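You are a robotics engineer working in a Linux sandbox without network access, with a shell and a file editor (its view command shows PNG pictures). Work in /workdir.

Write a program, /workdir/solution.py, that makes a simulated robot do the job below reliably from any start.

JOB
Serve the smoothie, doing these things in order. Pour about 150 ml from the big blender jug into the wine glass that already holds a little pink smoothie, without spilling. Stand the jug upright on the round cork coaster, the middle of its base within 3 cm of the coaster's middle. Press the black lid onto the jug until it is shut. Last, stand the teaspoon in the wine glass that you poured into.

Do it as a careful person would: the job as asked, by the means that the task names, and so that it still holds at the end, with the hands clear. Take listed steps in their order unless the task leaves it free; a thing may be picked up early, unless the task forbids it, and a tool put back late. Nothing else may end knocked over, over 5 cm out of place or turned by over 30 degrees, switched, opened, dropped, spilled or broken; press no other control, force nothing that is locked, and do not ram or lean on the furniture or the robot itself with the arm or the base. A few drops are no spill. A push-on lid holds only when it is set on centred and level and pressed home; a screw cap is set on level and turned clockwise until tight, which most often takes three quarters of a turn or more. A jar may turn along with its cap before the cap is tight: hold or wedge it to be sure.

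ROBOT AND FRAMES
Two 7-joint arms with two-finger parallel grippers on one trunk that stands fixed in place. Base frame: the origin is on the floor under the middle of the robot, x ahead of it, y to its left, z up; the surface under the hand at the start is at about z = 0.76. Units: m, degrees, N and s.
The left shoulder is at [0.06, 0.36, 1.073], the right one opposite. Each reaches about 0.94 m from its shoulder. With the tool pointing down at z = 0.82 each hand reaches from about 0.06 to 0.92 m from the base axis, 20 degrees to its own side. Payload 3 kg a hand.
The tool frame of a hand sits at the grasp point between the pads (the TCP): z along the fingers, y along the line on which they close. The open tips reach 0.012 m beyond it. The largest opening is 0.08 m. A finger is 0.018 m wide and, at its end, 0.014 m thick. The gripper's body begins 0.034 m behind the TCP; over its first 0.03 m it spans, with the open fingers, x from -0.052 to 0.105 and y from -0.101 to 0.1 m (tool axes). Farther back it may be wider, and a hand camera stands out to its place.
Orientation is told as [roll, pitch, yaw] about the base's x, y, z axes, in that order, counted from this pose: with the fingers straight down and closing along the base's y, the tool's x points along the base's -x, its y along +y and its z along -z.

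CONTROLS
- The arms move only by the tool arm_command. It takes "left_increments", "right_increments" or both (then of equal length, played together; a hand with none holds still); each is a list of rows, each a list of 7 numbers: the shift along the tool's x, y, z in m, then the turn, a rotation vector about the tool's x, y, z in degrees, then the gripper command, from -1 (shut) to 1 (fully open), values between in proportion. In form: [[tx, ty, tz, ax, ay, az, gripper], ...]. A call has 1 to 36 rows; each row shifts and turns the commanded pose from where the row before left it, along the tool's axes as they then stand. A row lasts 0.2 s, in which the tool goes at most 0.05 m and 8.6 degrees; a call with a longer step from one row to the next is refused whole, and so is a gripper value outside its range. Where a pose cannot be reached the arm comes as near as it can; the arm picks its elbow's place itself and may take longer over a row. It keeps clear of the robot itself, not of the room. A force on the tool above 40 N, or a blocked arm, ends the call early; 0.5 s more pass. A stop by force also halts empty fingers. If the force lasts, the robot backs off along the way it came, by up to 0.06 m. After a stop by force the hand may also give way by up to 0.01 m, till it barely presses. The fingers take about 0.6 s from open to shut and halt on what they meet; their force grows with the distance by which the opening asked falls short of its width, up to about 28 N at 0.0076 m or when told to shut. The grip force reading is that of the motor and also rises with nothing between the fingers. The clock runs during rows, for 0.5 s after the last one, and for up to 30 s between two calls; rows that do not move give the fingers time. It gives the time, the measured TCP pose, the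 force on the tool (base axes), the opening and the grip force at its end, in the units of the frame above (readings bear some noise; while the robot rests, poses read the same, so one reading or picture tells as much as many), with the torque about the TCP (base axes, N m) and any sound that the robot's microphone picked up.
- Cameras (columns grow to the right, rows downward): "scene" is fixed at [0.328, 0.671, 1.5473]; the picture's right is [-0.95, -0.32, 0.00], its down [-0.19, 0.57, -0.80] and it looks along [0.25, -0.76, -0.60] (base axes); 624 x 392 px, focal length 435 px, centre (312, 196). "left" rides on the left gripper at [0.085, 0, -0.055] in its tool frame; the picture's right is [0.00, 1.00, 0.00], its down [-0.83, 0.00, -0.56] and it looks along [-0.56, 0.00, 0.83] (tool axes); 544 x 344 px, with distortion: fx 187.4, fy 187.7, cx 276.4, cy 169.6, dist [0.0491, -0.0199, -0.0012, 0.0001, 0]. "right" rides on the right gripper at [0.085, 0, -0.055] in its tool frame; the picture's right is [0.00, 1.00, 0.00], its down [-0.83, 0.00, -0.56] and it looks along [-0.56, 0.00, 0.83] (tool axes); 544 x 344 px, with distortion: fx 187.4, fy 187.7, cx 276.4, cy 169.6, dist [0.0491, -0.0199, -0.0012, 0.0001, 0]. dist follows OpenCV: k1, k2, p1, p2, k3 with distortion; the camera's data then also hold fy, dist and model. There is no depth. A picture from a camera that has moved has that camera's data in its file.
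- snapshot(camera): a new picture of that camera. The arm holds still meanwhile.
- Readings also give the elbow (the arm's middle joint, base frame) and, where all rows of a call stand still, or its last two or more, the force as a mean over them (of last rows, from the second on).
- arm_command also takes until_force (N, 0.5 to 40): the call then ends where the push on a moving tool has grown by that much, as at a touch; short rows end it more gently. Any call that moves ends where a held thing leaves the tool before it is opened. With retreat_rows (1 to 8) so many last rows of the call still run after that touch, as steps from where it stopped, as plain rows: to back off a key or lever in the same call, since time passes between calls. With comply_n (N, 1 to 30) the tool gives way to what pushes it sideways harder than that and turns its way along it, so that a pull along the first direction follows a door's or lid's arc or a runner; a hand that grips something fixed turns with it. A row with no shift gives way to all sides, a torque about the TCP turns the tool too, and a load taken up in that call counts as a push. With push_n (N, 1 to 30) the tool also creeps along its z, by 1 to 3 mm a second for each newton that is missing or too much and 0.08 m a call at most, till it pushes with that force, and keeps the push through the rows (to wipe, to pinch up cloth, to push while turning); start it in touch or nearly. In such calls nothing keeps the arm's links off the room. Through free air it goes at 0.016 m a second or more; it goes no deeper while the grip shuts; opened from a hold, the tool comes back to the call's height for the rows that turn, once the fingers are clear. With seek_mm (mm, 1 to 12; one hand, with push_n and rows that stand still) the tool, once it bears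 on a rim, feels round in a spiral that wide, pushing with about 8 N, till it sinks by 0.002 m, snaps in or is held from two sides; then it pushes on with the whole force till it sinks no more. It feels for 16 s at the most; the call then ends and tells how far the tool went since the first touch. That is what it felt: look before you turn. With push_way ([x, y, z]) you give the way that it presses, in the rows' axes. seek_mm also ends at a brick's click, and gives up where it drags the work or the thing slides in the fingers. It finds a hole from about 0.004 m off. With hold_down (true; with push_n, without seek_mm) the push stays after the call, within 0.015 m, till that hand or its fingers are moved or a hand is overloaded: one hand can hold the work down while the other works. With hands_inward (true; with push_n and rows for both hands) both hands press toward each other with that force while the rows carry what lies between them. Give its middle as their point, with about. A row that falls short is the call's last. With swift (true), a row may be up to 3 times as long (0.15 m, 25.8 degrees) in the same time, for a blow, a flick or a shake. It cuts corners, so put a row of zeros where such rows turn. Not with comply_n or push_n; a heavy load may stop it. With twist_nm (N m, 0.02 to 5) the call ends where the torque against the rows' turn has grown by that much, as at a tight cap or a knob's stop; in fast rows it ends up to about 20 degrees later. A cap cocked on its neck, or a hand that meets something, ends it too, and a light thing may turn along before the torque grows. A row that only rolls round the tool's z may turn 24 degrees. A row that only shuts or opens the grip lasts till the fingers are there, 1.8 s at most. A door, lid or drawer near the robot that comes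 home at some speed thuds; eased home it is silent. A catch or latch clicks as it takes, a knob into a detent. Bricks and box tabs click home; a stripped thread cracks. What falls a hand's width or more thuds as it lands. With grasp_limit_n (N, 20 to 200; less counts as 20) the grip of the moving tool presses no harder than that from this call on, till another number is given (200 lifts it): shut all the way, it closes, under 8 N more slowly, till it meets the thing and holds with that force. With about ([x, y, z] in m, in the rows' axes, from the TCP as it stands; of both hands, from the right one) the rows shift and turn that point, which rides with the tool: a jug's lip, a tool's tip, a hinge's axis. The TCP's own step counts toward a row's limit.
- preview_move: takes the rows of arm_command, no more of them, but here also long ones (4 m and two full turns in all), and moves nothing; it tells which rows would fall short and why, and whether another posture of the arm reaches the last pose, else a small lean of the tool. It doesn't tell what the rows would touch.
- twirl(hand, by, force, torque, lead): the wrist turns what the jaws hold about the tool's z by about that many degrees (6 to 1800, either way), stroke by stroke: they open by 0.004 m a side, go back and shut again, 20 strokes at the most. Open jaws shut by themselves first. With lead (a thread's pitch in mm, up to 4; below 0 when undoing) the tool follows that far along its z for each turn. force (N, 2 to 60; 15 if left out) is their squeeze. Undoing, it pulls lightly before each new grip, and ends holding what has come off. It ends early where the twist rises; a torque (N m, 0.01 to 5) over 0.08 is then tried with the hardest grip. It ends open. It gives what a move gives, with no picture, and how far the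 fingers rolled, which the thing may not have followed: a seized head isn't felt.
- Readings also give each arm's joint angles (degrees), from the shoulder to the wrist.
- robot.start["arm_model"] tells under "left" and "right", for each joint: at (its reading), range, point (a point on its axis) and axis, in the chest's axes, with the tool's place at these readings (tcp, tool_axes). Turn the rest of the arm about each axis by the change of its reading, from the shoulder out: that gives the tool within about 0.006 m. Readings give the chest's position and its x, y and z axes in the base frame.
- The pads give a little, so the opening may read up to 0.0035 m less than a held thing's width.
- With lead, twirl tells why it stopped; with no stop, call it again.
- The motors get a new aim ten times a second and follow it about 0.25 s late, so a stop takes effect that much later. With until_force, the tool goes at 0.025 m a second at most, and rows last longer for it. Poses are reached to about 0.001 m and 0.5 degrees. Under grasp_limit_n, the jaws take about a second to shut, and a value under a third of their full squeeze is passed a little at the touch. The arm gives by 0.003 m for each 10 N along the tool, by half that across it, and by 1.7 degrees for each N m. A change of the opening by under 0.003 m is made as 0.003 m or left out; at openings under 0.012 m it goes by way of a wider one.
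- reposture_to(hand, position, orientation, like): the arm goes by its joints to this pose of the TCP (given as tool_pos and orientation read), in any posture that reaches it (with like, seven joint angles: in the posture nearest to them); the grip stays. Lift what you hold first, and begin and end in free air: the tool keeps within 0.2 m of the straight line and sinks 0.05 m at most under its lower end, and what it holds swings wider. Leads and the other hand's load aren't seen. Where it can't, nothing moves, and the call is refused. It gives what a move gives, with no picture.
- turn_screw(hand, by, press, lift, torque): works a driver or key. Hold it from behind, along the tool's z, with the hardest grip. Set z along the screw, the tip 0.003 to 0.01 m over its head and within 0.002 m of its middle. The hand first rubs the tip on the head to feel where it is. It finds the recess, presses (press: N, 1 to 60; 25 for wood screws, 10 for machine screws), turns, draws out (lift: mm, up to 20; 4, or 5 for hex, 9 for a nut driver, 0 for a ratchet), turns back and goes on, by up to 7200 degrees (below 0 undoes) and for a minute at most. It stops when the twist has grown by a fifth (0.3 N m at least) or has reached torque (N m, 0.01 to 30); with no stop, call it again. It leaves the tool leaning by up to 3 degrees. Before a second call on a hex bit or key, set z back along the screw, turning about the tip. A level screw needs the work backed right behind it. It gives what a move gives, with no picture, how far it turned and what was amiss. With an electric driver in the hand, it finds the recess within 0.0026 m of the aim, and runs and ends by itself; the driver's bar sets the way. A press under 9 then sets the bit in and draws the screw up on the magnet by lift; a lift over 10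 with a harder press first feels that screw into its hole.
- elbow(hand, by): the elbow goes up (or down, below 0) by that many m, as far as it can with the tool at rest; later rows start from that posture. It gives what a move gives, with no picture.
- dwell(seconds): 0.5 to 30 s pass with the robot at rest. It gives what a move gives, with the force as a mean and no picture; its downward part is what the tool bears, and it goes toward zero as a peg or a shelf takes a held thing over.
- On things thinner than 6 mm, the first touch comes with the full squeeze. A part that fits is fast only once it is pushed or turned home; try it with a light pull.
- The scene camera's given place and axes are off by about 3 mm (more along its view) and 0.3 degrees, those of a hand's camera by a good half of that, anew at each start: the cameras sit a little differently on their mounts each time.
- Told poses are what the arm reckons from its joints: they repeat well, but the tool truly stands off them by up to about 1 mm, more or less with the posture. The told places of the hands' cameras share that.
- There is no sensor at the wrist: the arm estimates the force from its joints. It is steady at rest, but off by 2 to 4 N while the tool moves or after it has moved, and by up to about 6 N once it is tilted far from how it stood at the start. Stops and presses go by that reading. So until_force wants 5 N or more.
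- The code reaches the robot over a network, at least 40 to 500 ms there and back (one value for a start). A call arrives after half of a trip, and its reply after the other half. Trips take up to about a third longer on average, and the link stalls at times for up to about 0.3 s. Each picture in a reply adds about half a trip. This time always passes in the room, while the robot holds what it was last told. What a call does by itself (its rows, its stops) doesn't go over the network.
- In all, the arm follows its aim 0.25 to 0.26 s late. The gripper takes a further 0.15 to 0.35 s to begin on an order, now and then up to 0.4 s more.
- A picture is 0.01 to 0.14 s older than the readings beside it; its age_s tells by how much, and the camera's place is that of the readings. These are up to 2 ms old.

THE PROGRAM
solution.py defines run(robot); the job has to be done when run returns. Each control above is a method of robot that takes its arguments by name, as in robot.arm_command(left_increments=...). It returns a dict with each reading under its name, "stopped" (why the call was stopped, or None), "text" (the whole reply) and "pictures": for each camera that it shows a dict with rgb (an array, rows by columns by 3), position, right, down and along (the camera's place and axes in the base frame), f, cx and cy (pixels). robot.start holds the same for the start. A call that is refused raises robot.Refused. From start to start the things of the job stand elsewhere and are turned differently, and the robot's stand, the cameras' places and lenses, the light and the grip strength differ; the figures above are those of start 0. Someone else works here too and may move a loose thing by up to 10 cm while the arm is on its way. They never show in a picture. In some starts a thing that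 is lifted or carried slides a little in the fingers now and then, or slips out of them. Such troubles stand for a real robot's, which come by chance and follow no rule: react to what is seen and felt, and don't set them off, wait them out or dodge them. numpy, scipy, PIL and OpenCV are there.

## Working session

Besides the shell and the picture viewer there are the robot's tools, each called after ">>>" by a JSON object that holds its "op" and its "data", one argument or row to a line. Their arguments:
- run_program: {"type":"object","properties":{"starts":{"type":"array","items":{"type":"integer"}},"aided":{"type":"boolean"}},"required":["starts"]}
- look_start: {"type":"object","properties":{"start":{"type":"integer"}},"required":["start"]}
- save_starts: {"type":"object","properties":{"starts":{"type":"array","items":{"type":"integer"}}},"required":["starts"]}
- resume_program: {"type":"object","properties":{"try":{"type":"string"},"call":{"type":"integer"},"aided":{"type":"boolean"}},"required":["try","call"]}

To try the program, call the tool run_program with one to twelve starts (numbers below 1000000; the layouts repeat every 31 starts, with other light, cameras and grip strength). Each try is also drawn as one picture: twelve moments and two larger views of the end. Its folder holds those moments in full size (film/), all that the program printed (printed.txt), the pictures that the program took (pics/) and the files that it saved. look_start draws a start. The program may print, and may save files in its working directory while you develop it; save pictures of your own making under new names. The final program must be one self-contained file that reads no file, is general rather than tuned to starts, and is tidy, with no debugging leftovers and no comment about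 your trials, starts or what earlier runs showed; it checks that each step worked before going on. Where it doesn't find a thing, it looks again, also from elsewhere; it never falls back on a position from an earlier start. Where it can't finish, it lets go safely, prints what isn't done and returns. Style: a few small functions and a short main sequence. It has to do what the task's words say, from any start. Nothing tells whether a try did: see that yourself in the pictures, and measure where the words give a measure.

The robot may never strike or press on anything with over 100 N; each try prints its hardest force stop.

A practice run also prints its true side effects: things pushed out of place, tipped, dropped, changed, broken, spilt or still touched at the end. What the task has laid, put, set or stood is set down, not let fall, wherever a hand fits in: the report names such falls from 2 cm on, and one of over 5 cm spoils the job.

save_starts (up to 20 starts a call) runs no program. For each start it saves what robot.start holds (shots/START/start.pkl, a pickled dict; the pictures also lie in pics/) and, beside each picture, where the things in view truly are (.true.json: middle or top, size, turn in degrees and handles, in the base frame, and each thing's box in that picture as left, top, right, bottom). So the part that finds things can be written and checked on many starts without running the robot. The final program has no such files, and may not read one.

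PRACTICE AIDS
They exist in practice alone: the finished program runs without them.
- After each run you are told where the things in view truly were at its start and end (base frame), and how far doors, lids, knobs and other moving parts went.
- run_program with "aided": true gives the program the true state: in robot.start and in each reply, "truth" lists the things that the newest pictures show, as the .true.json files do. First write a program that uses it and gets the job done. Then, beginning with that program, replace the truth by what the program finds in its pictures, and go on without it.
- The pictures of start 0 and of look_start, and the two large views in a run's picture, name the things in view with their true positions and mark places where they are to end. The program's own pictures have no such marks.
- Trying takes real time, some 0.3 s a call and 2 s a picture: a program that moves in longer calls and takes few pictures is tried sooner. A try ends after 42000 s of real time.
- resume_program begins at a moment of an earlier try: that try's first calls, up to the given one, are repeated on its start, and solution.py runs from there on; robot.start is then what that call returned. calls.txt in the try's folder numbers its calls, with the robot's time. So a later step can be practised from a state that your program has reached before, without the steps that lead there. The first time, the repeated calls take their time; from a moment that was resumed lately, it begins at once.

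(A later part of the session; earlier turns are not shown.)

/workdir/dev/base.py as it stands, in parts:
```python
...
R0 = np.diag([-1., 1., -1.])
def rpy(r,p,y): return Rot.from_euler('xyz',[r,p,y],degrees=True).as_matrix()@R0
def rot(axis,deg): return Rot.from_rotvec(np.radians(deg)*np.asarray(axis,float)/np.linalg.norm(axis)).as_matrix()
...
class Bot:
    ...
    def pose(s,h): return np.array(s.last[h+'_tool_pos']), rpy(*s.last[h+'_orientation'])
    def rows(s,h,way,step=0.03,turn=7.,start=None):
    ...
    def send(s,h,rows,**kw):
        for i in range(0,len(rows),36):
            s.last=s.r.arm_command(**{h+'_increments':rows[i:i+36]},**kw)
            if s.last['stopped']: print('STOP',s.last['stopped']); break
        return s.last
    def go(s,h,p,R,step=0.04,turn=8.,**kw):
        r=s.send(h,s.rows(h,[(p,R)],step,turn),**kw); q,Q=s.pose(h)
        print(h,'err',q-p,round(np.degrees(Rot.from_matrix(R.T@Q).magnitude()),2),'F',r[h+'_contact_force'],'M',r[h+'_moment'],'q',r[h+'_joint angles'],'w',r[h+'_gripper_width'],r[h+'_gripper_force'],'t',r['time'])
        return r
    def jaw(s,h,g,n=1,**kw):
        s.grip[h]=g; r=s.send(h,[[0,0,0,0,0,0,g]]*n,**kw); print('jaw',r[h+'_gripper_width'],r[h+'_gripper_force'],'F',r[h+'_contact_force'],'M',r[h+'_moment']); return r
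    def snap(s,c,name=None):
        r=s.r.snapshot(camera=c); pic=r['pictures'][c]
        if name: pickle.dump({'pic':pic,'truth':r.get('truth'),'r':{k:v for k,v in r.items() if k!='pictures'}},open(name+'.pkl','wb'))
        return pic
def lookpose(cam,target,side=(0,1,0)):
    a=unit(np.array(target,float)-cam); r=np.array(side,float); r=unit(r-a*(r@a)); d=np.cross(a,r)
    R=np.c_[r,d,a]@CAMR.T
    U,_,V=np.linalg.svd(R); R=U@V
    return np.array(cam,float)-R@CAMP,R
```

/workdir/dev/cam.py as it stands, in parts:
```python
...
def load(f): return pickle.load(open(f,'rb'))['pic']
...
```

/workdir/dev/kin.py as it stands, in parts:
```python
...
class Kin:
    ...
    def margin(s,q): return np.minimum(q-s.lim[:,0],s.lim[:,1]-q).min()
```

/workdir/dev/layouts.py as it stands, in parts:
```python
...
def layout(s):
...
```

```bash
cd /workdir; cat > dev/plan0.py <<'E'
import sys; sys.path.insert(0,'dev')
from base import *; from kin import *; from layouts import *
st=pickle.load(open('shots/25/start.pkl','rb'))
def grip_R(s,beta,phi,up,dip=0):
    b=np.radians(beta); z=np.array([np.sin(b),-s*np.cos(b),0]); c=np.array([np.cos(b),s*np.sin(b),0]); f=np.radians(phi); d=np.radians(dip)
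    u=np.array([0,0,1.]); z,u=z*np.cos(d)-u*np.sin(d),u*np.cos(d)+z*np.sin(d)
    x=(u*np.cos(f)-c*np.sin(f))*(1 if up else -1)
    return np.c_[x,np.cross(z,x),z]
def improve(k,p,R,q):
    # climb the self-motion toward the widest margin
    for sgn in (1,-1):
        for i in range(40):
            x,X,P,A=k.fk(q); J=np.r_[np.cross(A,x-P).T,A.T]; n=np.linalg.svd(J)[2][-1]
            n=n*np.sign(n[2]+1e-9)*sgn
            q2=k.ik(p,R,q+5*n,margin=0,it=8)
            if q2 is None or k.margin(q2)<=k.margin(q): break
            q=q2
    return q
def best(k,p,R,seeds):
    out=[]
    for q0 in seeds:
        q=k.ik(p,R,q0,margin=1,it=30)
        if q is not None:
            q=improve(k,p,R,q); out.append((k.margin(q),q))
    return max(out,key=lambda o:o[0]) if out else (-1,None)
E
cat > /tmp/a.py <<'E'
exec(open('dev/plan0.py').read())
k=Kin(st,'right'); s=-1
for up in(0,1):
 for dip in (0,20):
  print('up',up,'dip',dip)
  seeds=[np.array([-a*0.8,30,a,110,80,80,-130.+180*up]) for a in(-50,0,50)]
  for A in ([0.57,-0.1,.76],[0.48,-0.1,.76],[0.63,0.1,0.76]):
    for psi in (0,30):
        Rj=rot([0,0,1],psi); m,q=best(k,A+Rj@[-0.119,0,0.145],Rj@grip_R(s,18,40,up,dip),seeds)
        print('  ',A,psi,round(m),None if q is None else (q.round(),k.fk(q)[2][3].round(2)))
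  for G in ([0.75,0.15],[0.87,0.18],[0.919,0.254]):
    for psi in (0,20):
        Rj=rot([0,0,1],psi)@rot([0,1,0],80); lip=np.array([G[0],G[1],0.99])-rot([0,0,1],psi)@[0.015,0,0]
        m,q=best(k,lip+Rj@(np.array([-0.119,0,0.145])-[0.07,0,0.225]),Rj@grip_R(s,10,20,up,dip),seeds)
        print('  pour',G,psi,round(m),None if q is None else (q.round(),k.fk(q)[2][3].round(2)))
E
python3 /tmp/a.py
```

```text
up 0 dip 0
   [0.57, -0.1, 0.76] 0 17 (array([  84.,   40.,  -64.,  157.,  142.,  111., -192.]), array([ 0.16, -0.14,  1.29]))
   [0.57, -0.1, 0.76] 30 33 (array([ -72.,   66.,   67.,  139.,   33.,   50., -175.]), array([ 0.23, -0.62,  1.17]))
   [0.48, -0.1, 0.76] 0 5 (array([  90.,   25.,  -65.,  169.,  138.,  106., -204.]), array([ 0.13, -0.19,  1.34]))
   [0.48, -0.1, 0.76] 30 20 (array([ -78.,   56.,   68.,  154.,   43.,   50., -187.]), array([ 0.19, -0.62,  1.23]))
   [0.63, 0.1, 0.76] 0 14 (array([  69.,   34.,  -32.,  129.,  150.,   80., -195.]), array([ 0.19, -0.16,  1.3 ]))
   [0.63, 0.1, 0.76] 30 30 (array([  75.,   59.,  -58.,  119.,  134.,  120., -178.]), array([ 0.2 , -0.09,  1.2 ]))
  pour [0.75, 0.15] 0 75 (array([ 10.,  24.,  29.,  95.,  89.,  46., -57.]), array([ 0.24, -0.29,  1.33]))
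  pour [0.75, 0.15] 20 70 (array([ 24.,  29.,  -0.,  84.,  83.,  80., -53.]), array([ 0.27, -0.27,  1.31]))
  pour [0.87, 0.18] 0 50 (array([ 22.,  49.,  16.,  56.,  76.,  52., -40.]), array([ 0.32, -0.23,  1.22]))
  pour [0.87, 0.18] 20 -1 None
  pour [0.919, 0.254] 0 -1 None
  pour [0.919, 0.254] 20 -1 None
up 0 dip 20
   [0.57, -0.1, 0.76] 0 19 (array([  99.,   23.,  -77.,  155.,  125.,   75., -190.]), array([ 0.12, -0.21,  1.36]))
   [0.57, -0.1, 0.76] 30 32 (array([ -66.,   41.,   70.,  142.,   45.,   46., -177.]), array([ 0.22, -0.54,  1.29]))
   [0.48, -0.1, 0.76] 0 7 (array([ -14.,   -7.,   40.,  167.,  128.,   61., -202.]), array([ 0.1 , -0.31,  1.39]))
   [0.48, -0.1, 0.76] 30 18 (array([ -76.,   24.,   80.,  156.,   63.,   53., -191.]), array([ 0.17, -0.48,  1.36]))
   [0.63, 0.1, 0.76] 0 25 (array([  78.,   29.,  -38.,  126.,  139.,   54., -184.]), array([ 0.15, -0.16,  1.32]))
   [0.63, 0.1, 0.76] 30 41 (array([ -33.,   56.,   67.,  122.,   47.,   28., -168.]), array([ 0.34, -0.45,  1.22]))
  pour [0.75, 0.15] 0 68 (array([ 29.,  31.,  -1.,  80.,  82.,  76., -45.]), array([ 0.27, -0.25,  1.3 ]))
  pour [0.75, 0.15] 20 51 (array([ 10.,  48.,  25.,  57.,  57.,  95., -39.]), array([ 0.34, -0.28,  1.23]))
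  pour [0.87, 0.18] 0 -1 None
  pour [0.87, 0.18] 20 -1 None
  pour [0.919, 0.254] 0 -1 None
  pour [0.919, 0.254] 20 -1 None
up 1 dip 0
   [0.57, -0.1, 0.76] 0 26 (array([-70.,  71.,  74., 148.,  97.,  24., -50.]), array([ 0.24, -0.62,  1.15]))
   [0.57, -0.1, 0.76] 30 40 (array([ 41.,  35., -43., 134.,  90., 114., -22.]), array([ 0.27, -0.25,  1.3 ]))
   [0.48, -0.1, 0.76] 0 15 (array([-80.,  83.,  72., 159., 106.,  15., -69.]), array([ 0.19, -0.66,  1.09]))
   [0.48, -0.1, 0.76] 30 25 (array([ 59.,  34., -57., 149.,  90., 119., -30.]), array([ 0.23, -0.21,  1.31]))
   [0.63, 0.1, 0.76] 0 38 (array([-25.,  60.,  63., 121., 126.,  38., -56.]), array([ 0.36, -0.42,  1.2 ]))
   [0.63, 0.1, 0.76] 30 58 (array([  1.,  38.,  23., 116.,  90.,  74., -13.]), array([ 0.32, -0.32,  1.27]))
  pour [0.75, 0.15] 0 -1 None
  pour [0.75, 0.15] 20 -1 None
  pour [0.87, 0.18] 0 -1 None
  pour [0.87, 0.18] 20 -1 None
  pour [0.919, 0.254] 0 -1 None
  pour [0.919, 0.254] 20 -1 None
up 1 dip 20
   [0.57, -0.1, 0.76] 0 32 (array([-65.,  67.,  82., 142., 126.,   3., -67.]), array([ 0.26, -0.59,  1.19]))
   [0.57, -0.1, 0.76] 30 36 (array([ 68.,  35., -66., 138.,  90., 103., -16.]), array([ 0.21, -0.2 ,  1.31]))
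   [0.48, -0.1, 0.76] 0 19 (array([108., -64., -98., 155., 143.,  10., -86.]), array([ 0.23, -0.61,  1.2 ]))
   [0.48, -0.1, 0.76] 30 20 (array([ 87.,  30., -81., 154.,  90., 101., -21.]), array([ 0.15, -0.19,  1.34]))
   [0.63, 0.1, 0.76] 0 31 (array([  3.,  31.,  40., 121., 133.,  32., -30.]), array([ 0.27, -0.3 ,  1.31]))
   [0.63, 0.1, 0.76] 30 56 (array([ 27.,  28.,  -0., 118.,  90.,  66.,  -3.]), array([ 0.26, -0.26,  1.31]))
  pour [0.75, 0.15] 0 -1 None
  pour [0.75, 0.15] 20 -1 None
  pour [0.87, 0.18] 0 -1 None
  pour [0.87, 0.18] 20 -1 None
  pour [0.919, 0.254] 0 -1 None
  pour [0.919, 0.254] 20 -1 None
```

```bash
cd /workdir; cat > /tmp/a.py <<'E'
exec(open('dev/plan0.py').read())
from cam import *
pic=pickle.load(open('shots/20/start.pkl','rb'))['pictures']['scene']
def hit(pic,u,v,z):
    d=pic['along']+pic['right']*(u-pic['cx'])/pic['f']+pic['down']*(v-pic['cy'])/pic['f']; return pic['position']+d*(z-pic['position'][2])/d[2]
print('pole',hit(pic,597/2.5,424/2.5,0.74),'plate',hit(pic,106/2.5,650/2.5,0.74),hit(pic,1088/2.5,528/2.5,0.74))
k=Kin(st,'left')
fam={'A-':(-1,1,(15,-10,-35,-60,-85),[np.array([60-a*0.8,30,a,110,-90,80,30.]) for a in(-40,30)]),
     'A+':(1,1,(135,115,95,75,55),[np.array([60-a*0.8,30,a,110,-90,80,-60.]) for a in(-40,30)]),
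     'B+':(1,0,(0,-15,-30,-45,-60),[np.array([-a*0.8,30,a,130,80,80,-160.]) for a in(-60,60)])}
for fn,(s,up,psis,seeds) in fam.items():
  print(fn,psis)
  for L in (0,1,2,5,9,10,12,15,16,21,23):
    t=layout(L); A=np.array(t['blender jug']['centre'])+[0,0.031,0]; A[2]=0.76; G=np.array(t['wine glass']['centre']); C=np.array(t['coaster']['centre'])
    row=[]
    def f(r):
        m,q=r
        if q is None: return ' -- '
        P=k.fk(q)[2]; c=min(np.hypot(*((P[3]+(P[4]-P[3])*u)[:2]-[-0.03,0])) for u in np.linspace(0,1,5)); c2=np.hypot(*(P[6][:2]-[0.06,-0.36]))
        return '%2d%s'%(m,'p ' if c<0.13 else 'r ' if c2<0.22 else '  ')
    for name,B in(('jug',A),('coa',C)):
        ms=[]
        for psi in psis:
            Rj=rot([0,0,1],psi); ms.append(f(best(k,B+Rj@[-0.119,0,0.145],Rj@grip_R(s,18,40,up),seeds)))
        row.append(name+' '+''.join(ms))
    ms=[]
    for psi in psis:
        Rj=rot([0,0,1],psi)@rot([0,1,0],80); lip=np.array([G[0],G[1],0.99])-rot([0,0,1],psi)@[0.015,0,0]
        ms.append(f(best(k,lip+Rj@(np.array([-0.119,0,0.145])-[0.07,0,0.225]),Rj@grip_R(s,10,20,up),[x+[0,0,0,-20,0,0,80*s] for x in seeds])))
    print('%2d'%L,*row,'pour',''.join(ms))
E
python3 /tmp/a.py
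```

```text
pole [-0.1515 -0.0026  0.74  ] plate [ 0.1718 -0.4907  0.74  ] [0.1745 0.4841 0.74  ]
A- (15, -10, -35, -60, -85)
 0 jug  -- 42  60  45p 30p  coa 46  59  35  27p 16p  pour  --  -- 69  75  40  
 1 jug  -- 46  60  49  12   coa 52  51  31  30p  8   pour 66  59  43  36  15  
 2 jug  -- 49  56  45  16p  coa 44  61  39  21  20p  pour  --  --  -- 57  49  
 5 jug 47  57  35  32p 10p  coa 61  41  17   6   --  pour  -- 49  76  67  32  
 9 jug 36  57  44  29p 25p  coa 57  39  17   --  2   pour 27  74  60  56  16  
10 jug  --  -- 48  60  43p  coa 54  51  26  16p 12p  pour  -- 33  73  67  42  
12 jug  -- 47  57  36  33p  coa 56  50  28   8   2   pour 42  71  51  38  30  
15 jug  -- 38r 58p 42  31p  coa 41  60  41  34p 13p  pour  -- 47  77  61  42  
16 jug  --  -- 41  57  47p  coa  -- 50  55  44p 15p  pour 55  66  44  40  19  
21 jug  -- 46  59  45p 21p  coa 47  57  36  34p  8p  pour  -- 56  73  58  24  
23 jug 50  54  31  26p 14p  coa 54  53  30  10   5   pour 62  60  40  43  13  
A+ (135, 115, 95, 75, 55)
 0 jug  --  -- 35  50  48p  coa 30  46  58  52  35p  pour  --  -- 39  51  21  
 1 jug  --  -- 38  49  32   coa 37  51  60  47  19p  pour 68  70  37  15   7  
 2 jug  --  -- 41  52  37p  coa 31  45  57  52p 39p  pour  --  --  --  --  -- 
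 5 jug 29  46  58  51  24p  coa 53  60  44  30p 20p  pour  --  -- 57  46  18  
 9 jug  -- 38  52  59  45p  coa 57  55  40  26p 14   pour 25  62  56  19  21  
10 jug  --  --  -- 34  48   coa 44  55  55  41p 30p  pour  --  -- 53  54  18  
12 jug  -- 21  43  55  53p  coa 48  57  53  37p 25p  pour 55  71  70  39   5  
15 jug  --  -- 34  49  58p  coa  -- 41  54  55  32p  pour  --  -- 59  54  18  
16 jug  --  --  -- 20  43   coa  -- 16  43  53  36p  pour 64  76  60  24   7  
21 jug  --  -- 39  52  42p  coa 28  46  58  49  21p  pour  --  -- 50  27  20  
23 jug 36  50  61  48p 31p  coa 45  55  56  40p 27p  pour 69  72  49   8   8  
B+ (0, -15, -30, -45, -60)
 0 jug  9  21  27  33  37   coa 17  24  31  37  38   pour 74  64  40   --  -- 
 1 jug 21  28  33  37  35   coa 23  29  36  38  37   pour 60  74  59   --  -- 
 2 jug 18  26  31  37  37   coa  7  12  19  30  37   pour 50   --  --  --  -- 
 5 jug 22  27  35  38  37   coa  --  8  18  30  38   pour 72  72  57   --  -- 
 9 jug 11  22  25  34  38   coa  --  --  8  19  31   pour 70  72  53   --  -- 
10 jug  3  18  27  32  37   coa  7  13  22  34  38   pour 69  76  63   --  -- 
12 jug  2  16  24  30  36   coa  --  1   9  20  32   pour 40  50  64  68  52  
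15 jug  --  8  20  26p 33   coa 19  25  32  37  38   pour 62  71  71  53   -- 
16 jug  -- 16  26  32  37   coa 18  26  31  37  38   pour 45  58  72  59  38  
21 jug 15  25  29  36  37   coa 23  27  35  38  36   pour 61   --  --  --  -- 
23 jug 17  24  33  37  38   coa  --  2  10  20  33   pour 50  64  68  51   -- 
```

```bash
cd /workdir; cat > dev/ex.py <<'E'
def truth(b,cam,name,snap=True):
    r=b.r.snapshot(camera=cam); b.last={**b.last,**{k:v for k,v in r.items() if k!='pictures'}}
    return [t for t in r['truth'] if t['name']==name]
def jugpose(t):
    c=np.array(t['centre']); h=np.array(t['handles'][0]); y=np.radians(t['yaw']); 
    return c+0.031*np.array([np.cos(y),np.sin(y),0])-[0,0,0.1125], t['yaw']
def tr(b,cam='right'):
    t=truth(b,cam,'blender jug')
    for x in t:
        d=np.array(x['centre'])-x['handles'][0]; tilt=np.degrees(np.arctan2(-d[2],np.hypot(*d[:2])*np.sign(d[:2]@[np.cos(np.radians(x['yaw'])),np.sin(np.radians(x['yaw']))])))-25.5
        p,R=b.pose('left')
        print('TRUTH',x['centre'],x['yaw'],x['tilt'],round(tilt,1),x['foot_top_z'],'handle in tool',R.T@(x['handles'][0]-p),'centre',R.T@(x['centre']-p))
    return t
def grip_R(s,beta,phi,up=1):
    b=np.radians(beta); z=np.array([np.sin(b),-s*np.cos(b),0]); c=np.array([np.cos(b),s*np.sin(b),0]); f=np.radians(phi)
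    x=(np.array([0,0,1.])*np.cos(f)-c*np.sin(f))*(1 if up else -1)
    return np.c_[x,np.cross(z,x),z]
def to_rpy(R): return [float(x) for x in Rot.from_matrix(R@R0).as_euler('xyz',degrees=True)]
def Rz(a): return rot([0,0,1],a)
def Ry(a): return rot([0,1,0],a)
E
cat > dev/e4.py <<'E'
def run(robot):
    b=Bot(robot)
    t=[t for t in robot.start['truth'] if t['name']=='blender jug'][0]
    A,yaw=jugpose(t)
    b.go('left',[0.4,0.42,1.2],rpy(0,0,-40))
    P=np.array([-0.100,0,0.200])
    b.go('right',A+Rz(yaw)@P+[0,0,0.1],rpy(0,0,yaw)); b.jaw('right',0.2)
    b.go('right',A+Rz(yaw)@P,rpy(0,0,yaw),step=0.02)
    b.jaw('right',-1)
    for a0,a1 in ((yaw,45),(45,0),(0,-45)):
        way=[(A+Rz(a)@P,rpy(0,0,a)) for a in np.linspace(a0,a1,10)[1:]]
        r=b.send('right',b.rows('right',way,turn=5.1)); print(r['right_contact_force'],r['right_moment'],r['right_joint angles'],r['right_gripper_width'])
        tr(b)
    b.jaw('right',0.2)
    b.go('right',A+Rz(-45)@P+[0,0,0.1],rpy(0,0,-45))
    A,yaw=jugpose(tr(b)[0])
    b.go('right',*lookpose(np.array([0.72,-0.15,1.08]),A+[0.1,0.05,0.15],(-1,0,0)))
    R=Rz(yaw)@grip_R(-1,16,40); p=A+Rz(yaw)@[-0.119,0,0.145]
    b.last=robot.reposture_to(hand='left',position=[float(x) for x in p-R[:,2]*0.07+[0,0,0.25]],orientation=to_rpy(R),like=[74,20,-17,120,-94,76,10]); print(b.last['left_joint angles'])
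    b.go('left',p-R[:,2]*0.07,R)
    b.jaw('left',0.5)
    b.go('left',p,R,step=0.01,until_force=10)
    tr(b); b.snap('left')
E
cat dev/base.py dev/ex.py dev/e4.py > solution.py
```

```text
(no output)
```

>>> {"op": "run_program", "data": {
  "starts": [25],
  "aided": true
}}

```text
start 25: the program ran to its end; ended at 35 s after 21 calls; force stops 0; side effects: none; picture: runs/007_start25/film.png
truly, at the start (base frame, m): blender jug middle [0.54, 0.041, 0.873], turned 90.0 degrees; wine glass middle [0.847, 0.157, 0.86], turned 45.0 degrees; coaster middle [0.701, 0.109, 0.763], turned -169.0 degrees; teaspoon middle [0.515, -0.244, 0.767], turned 156.0 degrees
truly, at the end (base frame, m): blender jug middle [0.518, 0.094, 0.873], turned -45.0 degrees; wine glass middle [0.847, 0.157, 0.86], turned 45.0 degrees; coaster middle [0.701, 0.109, 0.763], turned -169.0 degrees; teaspoon middle [0.515, -0.244, 0.767], turned 156.0 degrees; blender lid middle [0.578, 0.292, 0.782], turned -90.0 degrees; wine glass middle [0.775, -0.245, 0.86], turned -90.0 degrees; shot glass of chia seeds middle [0.828, -0.108, 0.798], turned -90.0 degrees; shot glass of sesame seeds middle [0.891, -0.063, 0.798], turned -90.0 degrees; shot glass of hemp seeds middle [0.928, -0.117, 0.798], turned -90.0 degrees; tall glass middle [0.77, -0.345, 0.835], turned -90.0 degrees; sponge middle [0.755, 0.375, 0.776]; dish of goji berries middle [0.965, -0.17, 0.797], turned -90.0 degrees
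left err [-0.0006  0.0003  0.0001] 0.49 F [1.0, 0.2, 2.0] M [0.05, -0.06, 0.04] q [5.3, -40.0, -11.3, 135.7, -6.9, 83.6, -42.9] w 0.0801 0.0 t 1.8
right err [ 0.0001  0.0003 -0.0001] 0.42 F [-0.3, -0.9, -0.2] M [-0.06, -0.03, 0.06] q [21.3, 7.0, 13.9, 111.5, -2.0, 61.9, -54.3] w 0.0801 0.0 t 4.9
jaw 0.0479 0.1 F [-0.2, -0.5, -0.3] M [-0.07, 0.0, 0.14]
right err [0.0005 0.0004 0.    ] 0.33 F [0.5, -0.1, -0.9] M [0.04, 0.06, 0.16] q [21.6, 14.0, 13.6, 117.9, -4.3, 48.7, -52.0] w 0.0479 0.1 t 8.2
jaw 0.0189 36.0 F [0.1, -0.7, -0.5] M [0.21, 0.23, 0.18]
[-0.6, -2.3, -0.7] [-0.14, -0.21, 0.02] [28.7, 8.0, 13.0, 126.1, -3.0, 46.2, -1.1] 0.0189
TRUTH [0.518, 0.05, 0.873] 45.0 0 0.1 [0.76, 0.985] handle in tool [-0.3198 -0.2939  0.2876] centre [-0.3273 -0.2064  0.3294]
[-1.9, -2.5, 0.2] [0.0, 0.05, -0.18] [36.5, 12.7, 12.5, 119.8, -3.4, 48.1, 50.9] 0.0189
TRUTH [0.509, 0.072, 0.873] 0.0 0 0.0 [0.76, 0.985] handle in tool [-0.2385 -0.2513  0.2872] centre [-0.3064 -0.1953  0.3293]
[-2.6, 0.7, -0.5] [0.07, 0.0, -0.07] [44.4, 23.9, 7.2, 102.8, -3.6, 53.6, 97.9] 0.0189
TRUTH [0.518, 0.094, 0.873] -45.0 0 0.1 [0.76, 0.985] handle in tool [-0.2119 -0.1653  0.2867] centre [-0.2991 -0.1728  0.3291]
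jaw 0.0479 0.0 F [0.3, -0.2, -0.8] M [0.1, 0.04, -0.06]
right err [-0.0006 -0.0008 -0.0002] 0.25 F [1.0, 0.1, -0.9] M [0.01, 0.23, 0.04] q [44.1, 17.8, 7.7, 96.4, -2.5, 65.7, 97.6] w 0.0479 0.0 t 20.6
TRUTH [0.518, 0.094, 0.873] -45.0 0 0.1 [0.76, 0.985] handle in tool [-0.2117 -0.1653  0.2865] centre [-0.2989 -0.1728  0.3289]
right err [0.0003 0.0005 0.0009] 0.47 F [-0.1, 0.6, -0.5] M [-0.07, 0.13, -0.12] q [4.7, 33.6, 20.5, 75.2, 14.6, 76.0, -82.5] w 0.0479 0.0 t 25.2
[67.0, -22.0, -0.3, 152.2, -86.4, 94.5, -9.7]
left err [ 0.0003  0.0003 -0.0008] 0.28 F [1.3, -2.6, 2.6] M [-0.14, 0.53, 0.34] q [67.0, 19.3, -1.1, 147.3, -85.0, 91.0, 26.7] w 0.0801 0.1 t 30.2
jaw 0.0598 0.0 F [0.8, -2.9, 2.6] M [-0.13, 0.54, 0.31]
left err [-0.0007  0.0011 -0.0007] 0.14 F [-0.2, -1.8, 1.5] M [-0.2, 0.31, 0.28] q [61.1, 19.3, -6.5, 147.3, -95.3, 86.6, 26.8] w 0.0598 0.0 t 34.9
TRUTH [0.518, 0.094, 0.873] -45.0 0 0.1 [0.76, 0.985] handle in tool [0.0068 0.0078 0.0002] centre [-0.0796  0.0453  0.0242]
```

```bash
cd /workdir; cat > dev/e5.py <<'E'
def run(robot):
    b=Bot(robot); b.grip['right']=0.2
    A=np.array([0.54,0.072,0.76]); yaw=-45; G=np.array([0.847,0.157,0.959])
    Rg=grip_R(-1,16,40); pg=np.array([-0.119,0,0.145])
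    b.jaw('left',-1); tr(b)
    b.go('left',A+Rz(yaw)@pg+[0,0,0.03],Rz(yaw)@Rg,step=0.005); tr(b)
    b.go('left',A+Rz(yaw)@pg+[0,0,0.22],Rz(yaw)@Rg,step=0.02)
    b.go('right',*lookpose(np.array([0.77,-0.12,1.05]),G+[-0.05,0.03,0.0],(-1,0,0)))
    tr(b)
    L=np.array([0.08,0,0.225]); e=Rz(yaw)@[1,0,0]
    for th in (0,20,35,45,55,60,65,70,75,80):
        Rj=Rz(yaw)@Ry(th); low=min((Rj@(np.array([0.055,0,0.0])-L))[2],0)
        lip=G-0.012*e+[0,0,0.03-low]
        b.go('left',lip+Rj@(pg-L),Rj@Rg,step=0.015,turn=3)
        print('th',th); tr(b)
E
cat dev/base.py dev/ex.py dev/e5.py > solution.py
```

```text
(no output)
```

>>> {"op": "resume_program", "data": {
  "try": "007_start25",
  "call": 21,
  "aided": true
}}

```text
start 25: the program ran to its end; ended at 63 s after 27 calls; force stops 0; side effects: jug tipped; jug is still touched; picture: runs/008_start25/film.png
truly, at the start (base frame, m): blender jug middle [0.54, 0.041, 0.873], turned 90.0 degrees; wine glass middle [0.847, 0.157, 0.86], turned 45.0 degrees; coaster middle [0.701, 0.109, 0.763], turned -169.0 degrees; teaspoon middle [0.515, -0.244, 0.767], turned 156.0 degrees
truly, at the end (base frame, m): blender jug middle [0.779, 0.229, 1.091], turned -30.0 degrees; wine glass middle [0.847, 0.157, 0.86], turned 45.0 degrees; coaster middle [0.701, 0.109, 0.763], turned -169.0 degrees; shot glass of chia seeds middle [0.828, -0.108, 0.798], turned -90.0 degrees; wine glass middle [0.775, -0.245, 0.86], turned -90.0 degrees; shot glass of sesame seeds middle [0.891, -0.063, 0.798], turned -90.0 degrees; shot glass of hemp seeds middle [0.928, -0.117, 0.798], turned -90.0 degrees; dish of goji berries middle [0.965, -0.17, 0.797], turned -90.0 degrees; paper straw middle [0.873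, 0.386, 0.868], turned -84.0 degrees; paper straw middle [0.885, 0.389, 0.868], turned -50.0 degrees; paper straw middle [0.892, 0.396, 0.868], turned -37.0 degrees; paper straw middle [0.845, 0.435, 0.868], turned 145.0 degrees; paper straw middle [0.897, 0.403, 0.868], turned -26.0 degrees; paper straw middle [0.852, 0.441, 0.868], turned 134.0 degrees; paper straw middle [0.9, 0.412, 0.868], turned -14.0 degrees; paper straw middle [0.898, 0.426, 0.868], turned 15.0 degrees
 q [39.5, -5.0, -27.1, 126.7, -116.8, 49.0, -29.2] w 0.0325 36.1 t 51.4
th 20
TRUTH [0.73, 0.259, 1.125] -51.0 20 19.2 [0.978, 1.271] handle in tool [0.0063 0.0057 0.0012] centre [-0.0813  0.0446  0.0141]
left err [ 0.0001 -0.0001  0.0003] 0.57 F [1.3, -2.2, -14.4] M [0.66, 1.04, 0.23] q [39.0, -5.6, -26.4, 123.4, -107.7, 47.2, -52.8] w 0.0315 35.4 t 53.4
th 35
TRUTH [0.727, 0.271, 1.131] -47.0 33 32.8 [0.977, 1.286] handle in tool [0.0059 0.0047 0.0014] centre [-0.0804  0.0458  0.0205]
left err [ 0.0003 -0.0006 -0.0006] 0.71 F [0.6, -2.3, -15.5] M [0.67, 0.81, 0.1] q [39.3, -3.7, -25.6, 120.1, -100.6, 47.9, -68.6] w 0.028 36.0 t 55.1
th 45
TRUTH [0.732, 0.269, 1.132] -43.0 38 37.7 [0.975, 1.288] handle in tool [0.0055 0.0036 0.0007] centre [-0.075   0.0535  0.0237]
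left err [ 0.0004 -0.     -0.0005] 0.69 F [1.1, -2.0, -15.0] M [0.5, 0.88, 0.32] q [39.5, -0.6, -25.0, 116.6, -96.2, 48.6, -80.8] w 0.0248 36.4 t 56.8
th 55
TRUTH [0.741, 0.262, 1.128] -41.0 41 40.9 [0.971, 1.284] handle in tool [ 0.0035  0.0025 -0.0004] centre [-0.0697  0.061   0.0251]
left err [-0.0003 -0.0004 -0.0004] 0.5 F [0.7, -1.2, -13.9] M [0.36, 0.92, 0.09] q [39.8, 1.7, -24.5, 114.2, -92.4, 50.0, -87.4] w 0.0234 36.0 t 58.0
th 60
TRUTH [0.747, 0.257, 1.124] -38.0 43 42.7 [0.967, 1.28] handle in tool [ 0.0031  0.0023 -0.0003] centre [-0.0661  0.0645  0.0269]
left err [0.0007 0.0007 0.0005] 0.46 F [1.2, -2.3, -14.7] M [0.43, 0.8, 0.26] q [39.8, 4.3, -24.2, 111.6, -90.2, 50.8, -92.2] w 0.022 36.5 t 59.3
th 65
TRUTH [0.756, 0.251, 1.118] -35.0 44 43.8 [0.962, 1.275] handle in tool [ 0.0025  0.0024 -0.001 ] centre [-0.064   0.069   0.0277]
left err [-0.0007  0.0003 -0.0005] 0.41 F [1.5, -1.6, -15.5] M [0.37, 0.65, 0.32] q [39.9, 6.9, -23.6, 109.3, -87.5, 51.6, -98.7] w 0.021 35.8 t 60.5
th 70
TRUTH [0.762, 0.243, 1.11] -34.0 46 45.2 [0.954, 1.267] handle in tool [ 0.0024  0.0016 -0.0005] centre [-0.0587  0.0733  0.0283]
left err [ 0.0003  0.0001 -0.0006] 0.37 F [2.0, -1.5, -14.9] M [0.37, 0.73, 0.17] q [44.6, 10.9, -28.2, 105.9, -84.0, 52.6, -103.8] w 0.0192 36.3 t 61.8
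th 75
TRUTH [0.775, 0.233, 1.103] -31.0 45 43.9 [0.946, 1.259] handle in tool [ 0.0008  0.002  -0.0015] centre [-0.0513  0.0782  0.0289]
left err [-0.0005 -0.0001 -0.    ] 0.15 F [1.1, -1.6, -15.2] M [0.31, 0.73, 0.08] q [44.2, 14.2, -27.5, 102.9, -81.6, 53.3, -109.4] w 0.0189 35.6 t 63.0
th 80
TRUTH [0.778, 0.229, 1.091] -30.0 50 50.1 [0.937, 1.245] handle in tool [ 0.0013  0.0015 -0.0017] centre [-0.0529  0.0771  0.0294]
```

```bash
cd /workdir; ls dev runs; cat dev/base.py dev/ex.py dev/e4.py dev/e5.py
```

```text
dev:
base.py
cam.py
e1.py
e2.py
e3.py
e4.py
e5.py
ex.py
kin.py
layouts.py
mont.py
plan0.py
tab.py

runs:
003_start0
004_start25
005_start25
006_start25
007_start25
008_start25
import numpy as np, cv2, pickle, time
from scipy.spatial.transform import Rotation as Rot
np.set_printoptions(precision=4, suppress=True, linewidth=200)
R0 = np.diag([-1., 1., -1.])
def rpy(r,p,y): return Rot.from_euler('xyz',[r,p,y],degrees=True).as_matrix()@R0
def rot(axis,deg): return Rot.from_rotvec(np.radians(deg)*np.asarray(axis,float)/np.linalg.norm(axis)).as_matrix()
def unit(v): v=np.asarray(v,float); return v/np.linalg.norm(v)
CAMP=np.array([0.085,0,-0.055]); CAMR=np.array([[0,1,0],[-0.8275,0,-0.5614],[-0.5614,0,0.8275]]).T
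class Bot:
    def __init__(s,robot):
        s.r=robot; s.last=robot.start; s.grip={h:(1. if s.last[h+'_gripper_width']>0.07 else -1.) for h in('left','right')}; s.n=0
    def pose(s,h): return np.array(s.last[h+'_tool_pos']), rpy(*s.last[h+'_orientation'])
    def rows(s,h,way,step=0.03,turn=7.,start=None):
        p,R=start or s.pose(h); out=[]
        for q,Q in way:
            q=np.asarray(q,float); w=Rot.from_matrix(R.T@Q).as_rotvec()
            n=max(1,int(np.ceil(max(np.linalg.norm(q-p)/step,np.degrees(np.linalg.norm(w))/turn))))
            d=(q-p)/n; dR=Rot.from_rotvec(w/n).as_matrix()
            for i in range(n):
                out.append([*(R.T@d),*np.degrees(w/n),s.grip[h]]); R=R@dR
            p,R=q,Q
        return [[float(x) for x in r] for r in out]
    def send(s,h,rows,**kw):
        for i in range(0,len(rows),36):
            s.last=s.r.arm_command(**{h+'_increments':rows[i:i+36]},**kw)
            if s.last['stopped']: print('STOP',s.last['stopped']); break
        return s.last
    def go(s,h,p,R,step=0.04,turn=8.,**kw):
        r=s.send(h,s.rows(h,[(p,R)],step,turn),**kw); q,Q=s.pose(h)
        print(h,'err',q-p,round(np.degrees(Rot.from_matrix(R.T@Q).magnitude()),2),'F',r[h+'_contact_force'],'M',r[h+'_moment'],'q',r[h+'_joint angles'],'w',r[h+'_gripper_width'],r[h+'_gripper_force'],'t',r['time'])
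        return r
    def jaw(s,h,g,n=1,**kw):
        s.grip[h]=g; r=s.send(h,[[0,0,0,0,0,0,g]]*n,**kw); print('jaw',r[h+'_gripper_width'],r[h+'_gripper_force'],'F',r[h+'_contact_force'],'M',r[h+'_moment']); return r
    def snap(s,c,name=None):
        r=s.r.snapshot(camera=c); pic=r['pictures'][c]
        if name: pickle.dump({'pic':pic,'truth':r.get('truth'),'r':{k:v for k,v in r.items() if k!='pictures'}},open(name+'.pkl','wb'))
        return pic
def lookpose(cam,target,side=(0,1,0)):
    a=unit(np.array(target,float)-cam); r=np.array(side,float); r=unit(r-a*(r@a)); d=np.cross(a,r)
    R=np.c_[r,d,a]@CAMR.T
    U,_,V=np.linalg.svd(R); R=U@V
    return np.array(cam,float)-R@CAMP,R
def truth(b,cam,name,snap=True):
    r=b.r.snapshot(camera=cam); b.last={**b.last,**{k:v for k,v in r.items() if k!='pictures'}}
    return [t for t in r['truth'] if t['name']==name]
def jugpose(t):
    c=np.array(t['centre']); h=np.array(t['handles'][0]); y=np.radians(t['yaw']); 
    return c+0.031*np.array([np.cos(y),np.sin(y),0])-[0,0,0.1125], t['yaw']
def tr(b,cam='right'):
    t=truth(b,cam,'blender jug')
    for x in t:
        d=np.array(x['centre'])-x['handles'][0]; tilt=np.degrees(np.arctan2(-d[2],np.hypot(*d[:2])*np.sign(d[:2]@[np.cos(np.radians(x['yaw'])),np.sin(np.radians(x['yaw']))])))-25.5
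        p,R=b.pose('left')
        print('TRUTH',x['centre'],x['yaw'],x['tilt'],round(tilt,1),x['foot_top_z'],'handle in tool',R.T@(x['handles'][0]-p),'centre',R.T@(x['centre']-p))
    return t
def grip_R(s,beta,phi,up=1):
    b=np.radians(beta); z=np.array([np.sin(b),-s*np.cos(b),0]); c=np.array([np.cos(b),s*np.sin(b),0]); f=np.radians(phi)
    x=(np.array([0,0,1.])*np.cos(f)-c*np.sin(f))*(1 if up else -1)
    return np.c_[x,np.cross(z,x),z]
def to_rpy(R): return [float(x) for x in Rot.from_matrix(R@R0).as_euler('xyz',degrees=True)]
def Rz(a): return rot([0,0,1],a)
def Ry(a): return rot([0,1,0],a)
def run(robot):
    b=Bot(robot)
    t=[t for t in robot.start['truth'] if t['name']=='blender jug'][0]
    A,yaw=jugpose(t)
    b.go('left',[0.4,0.42,1.2],rpy(0,0,-40))
    P=np.array([-0.100,0,0.200])
    b.go('right',A+Rz(yaw)@P+[0,0,0.1],rpy(0,0,yaw)); b.jaw('right',0.2)
    b.go('right',A+Rz(yaw)@P,rpy(0,0,yaw),step=0.02)
    b.jaw('right',-1)
    for a0,a1 in ((yaw,45),(45,0),(0,-45)):
        way=[(A+Rz(a)@P,rpy(0,0,a)) for a in np.linspace(a0,a1,10)[1:]]
        r=b.send('right',b.rows('right',way,turn=5.1)); print(r['right_contact_force'],r['right_moment'],r['right_joint angles'],r['right_gripper_width'])
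        tr(b)
    b.jaw('right',0.2)
    b.go('right',A+Rz(-45)@P+[0,0,0.1],rpy(0,0,-45))
    A,yaw=jugpose(tr(b)[0])
    b.go('right',*lookpose(np.array([0.72,-0.15,1.08]),A+[0.1,0.05,0.15],(-1,0,0)))
    R=Rz(yaw)@grip_R(-1,16,40); p=A+Rz(yaw)@[-0.119,0,0.145]
    b.last=robot.reposture_to(hand='left',position=[float(x) for x in p-R[:,2]*0.07+[0,0,0.25]],orientation=to_rpy(R),like=[74,20,-17,120,-94,76,10]); print(b.last['left_joint angles'])
    b.go('left',p-R[:,2]*0.07,R)
    b.jaw('left',0.5)
    b.go('left',p,R,step=0.01,until_force=10)
    tr(b); b.snap('left')
def run(robot):
    b=Bot(robot); b.grip['right']=0.2
    A=np.array([0.54,0.072,0.76]); yaw=-45; G=np.array([0.847,0.157,0.959])
    Rg=grip_R(-1,16,40); pg=np.array([-0.119,0,0.145])
    b.jaw('left',-1); tr(b)
    b.go('left',A+Rz(yaw)@pg+[0,0,0.03],Rz(yaw)@Rg,step=0.005); tr(b)
    b.go('left',A+Rz(yaw)@pg+[0,0,0.22],Rz(yaw)@Rg,step=0.02)
    b.go('right',*lookpose(np.array([0.77,-0.12,1.05]),G+[-0.05,0.03,0.0],(-1,0,0)))
    tr(b)
    L=np.array([0.08,0,0.225]); e=Rz(yaw)@[1,0,0]
    for th in (0,20,35,45,55,60,65,70,75,80):
        Rj=Rz(yaw)@Ry(th); low=min((Rj@(np.array([0.055,0,0.0])-L))[2],0)
        lip=G-0.012*e+[0,0,0.03-low]
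        b.go('left',lip+Rj@(pg-L),Rj@Rg,step=0.015,turn=3)
        print('th',th); tr(b)
```

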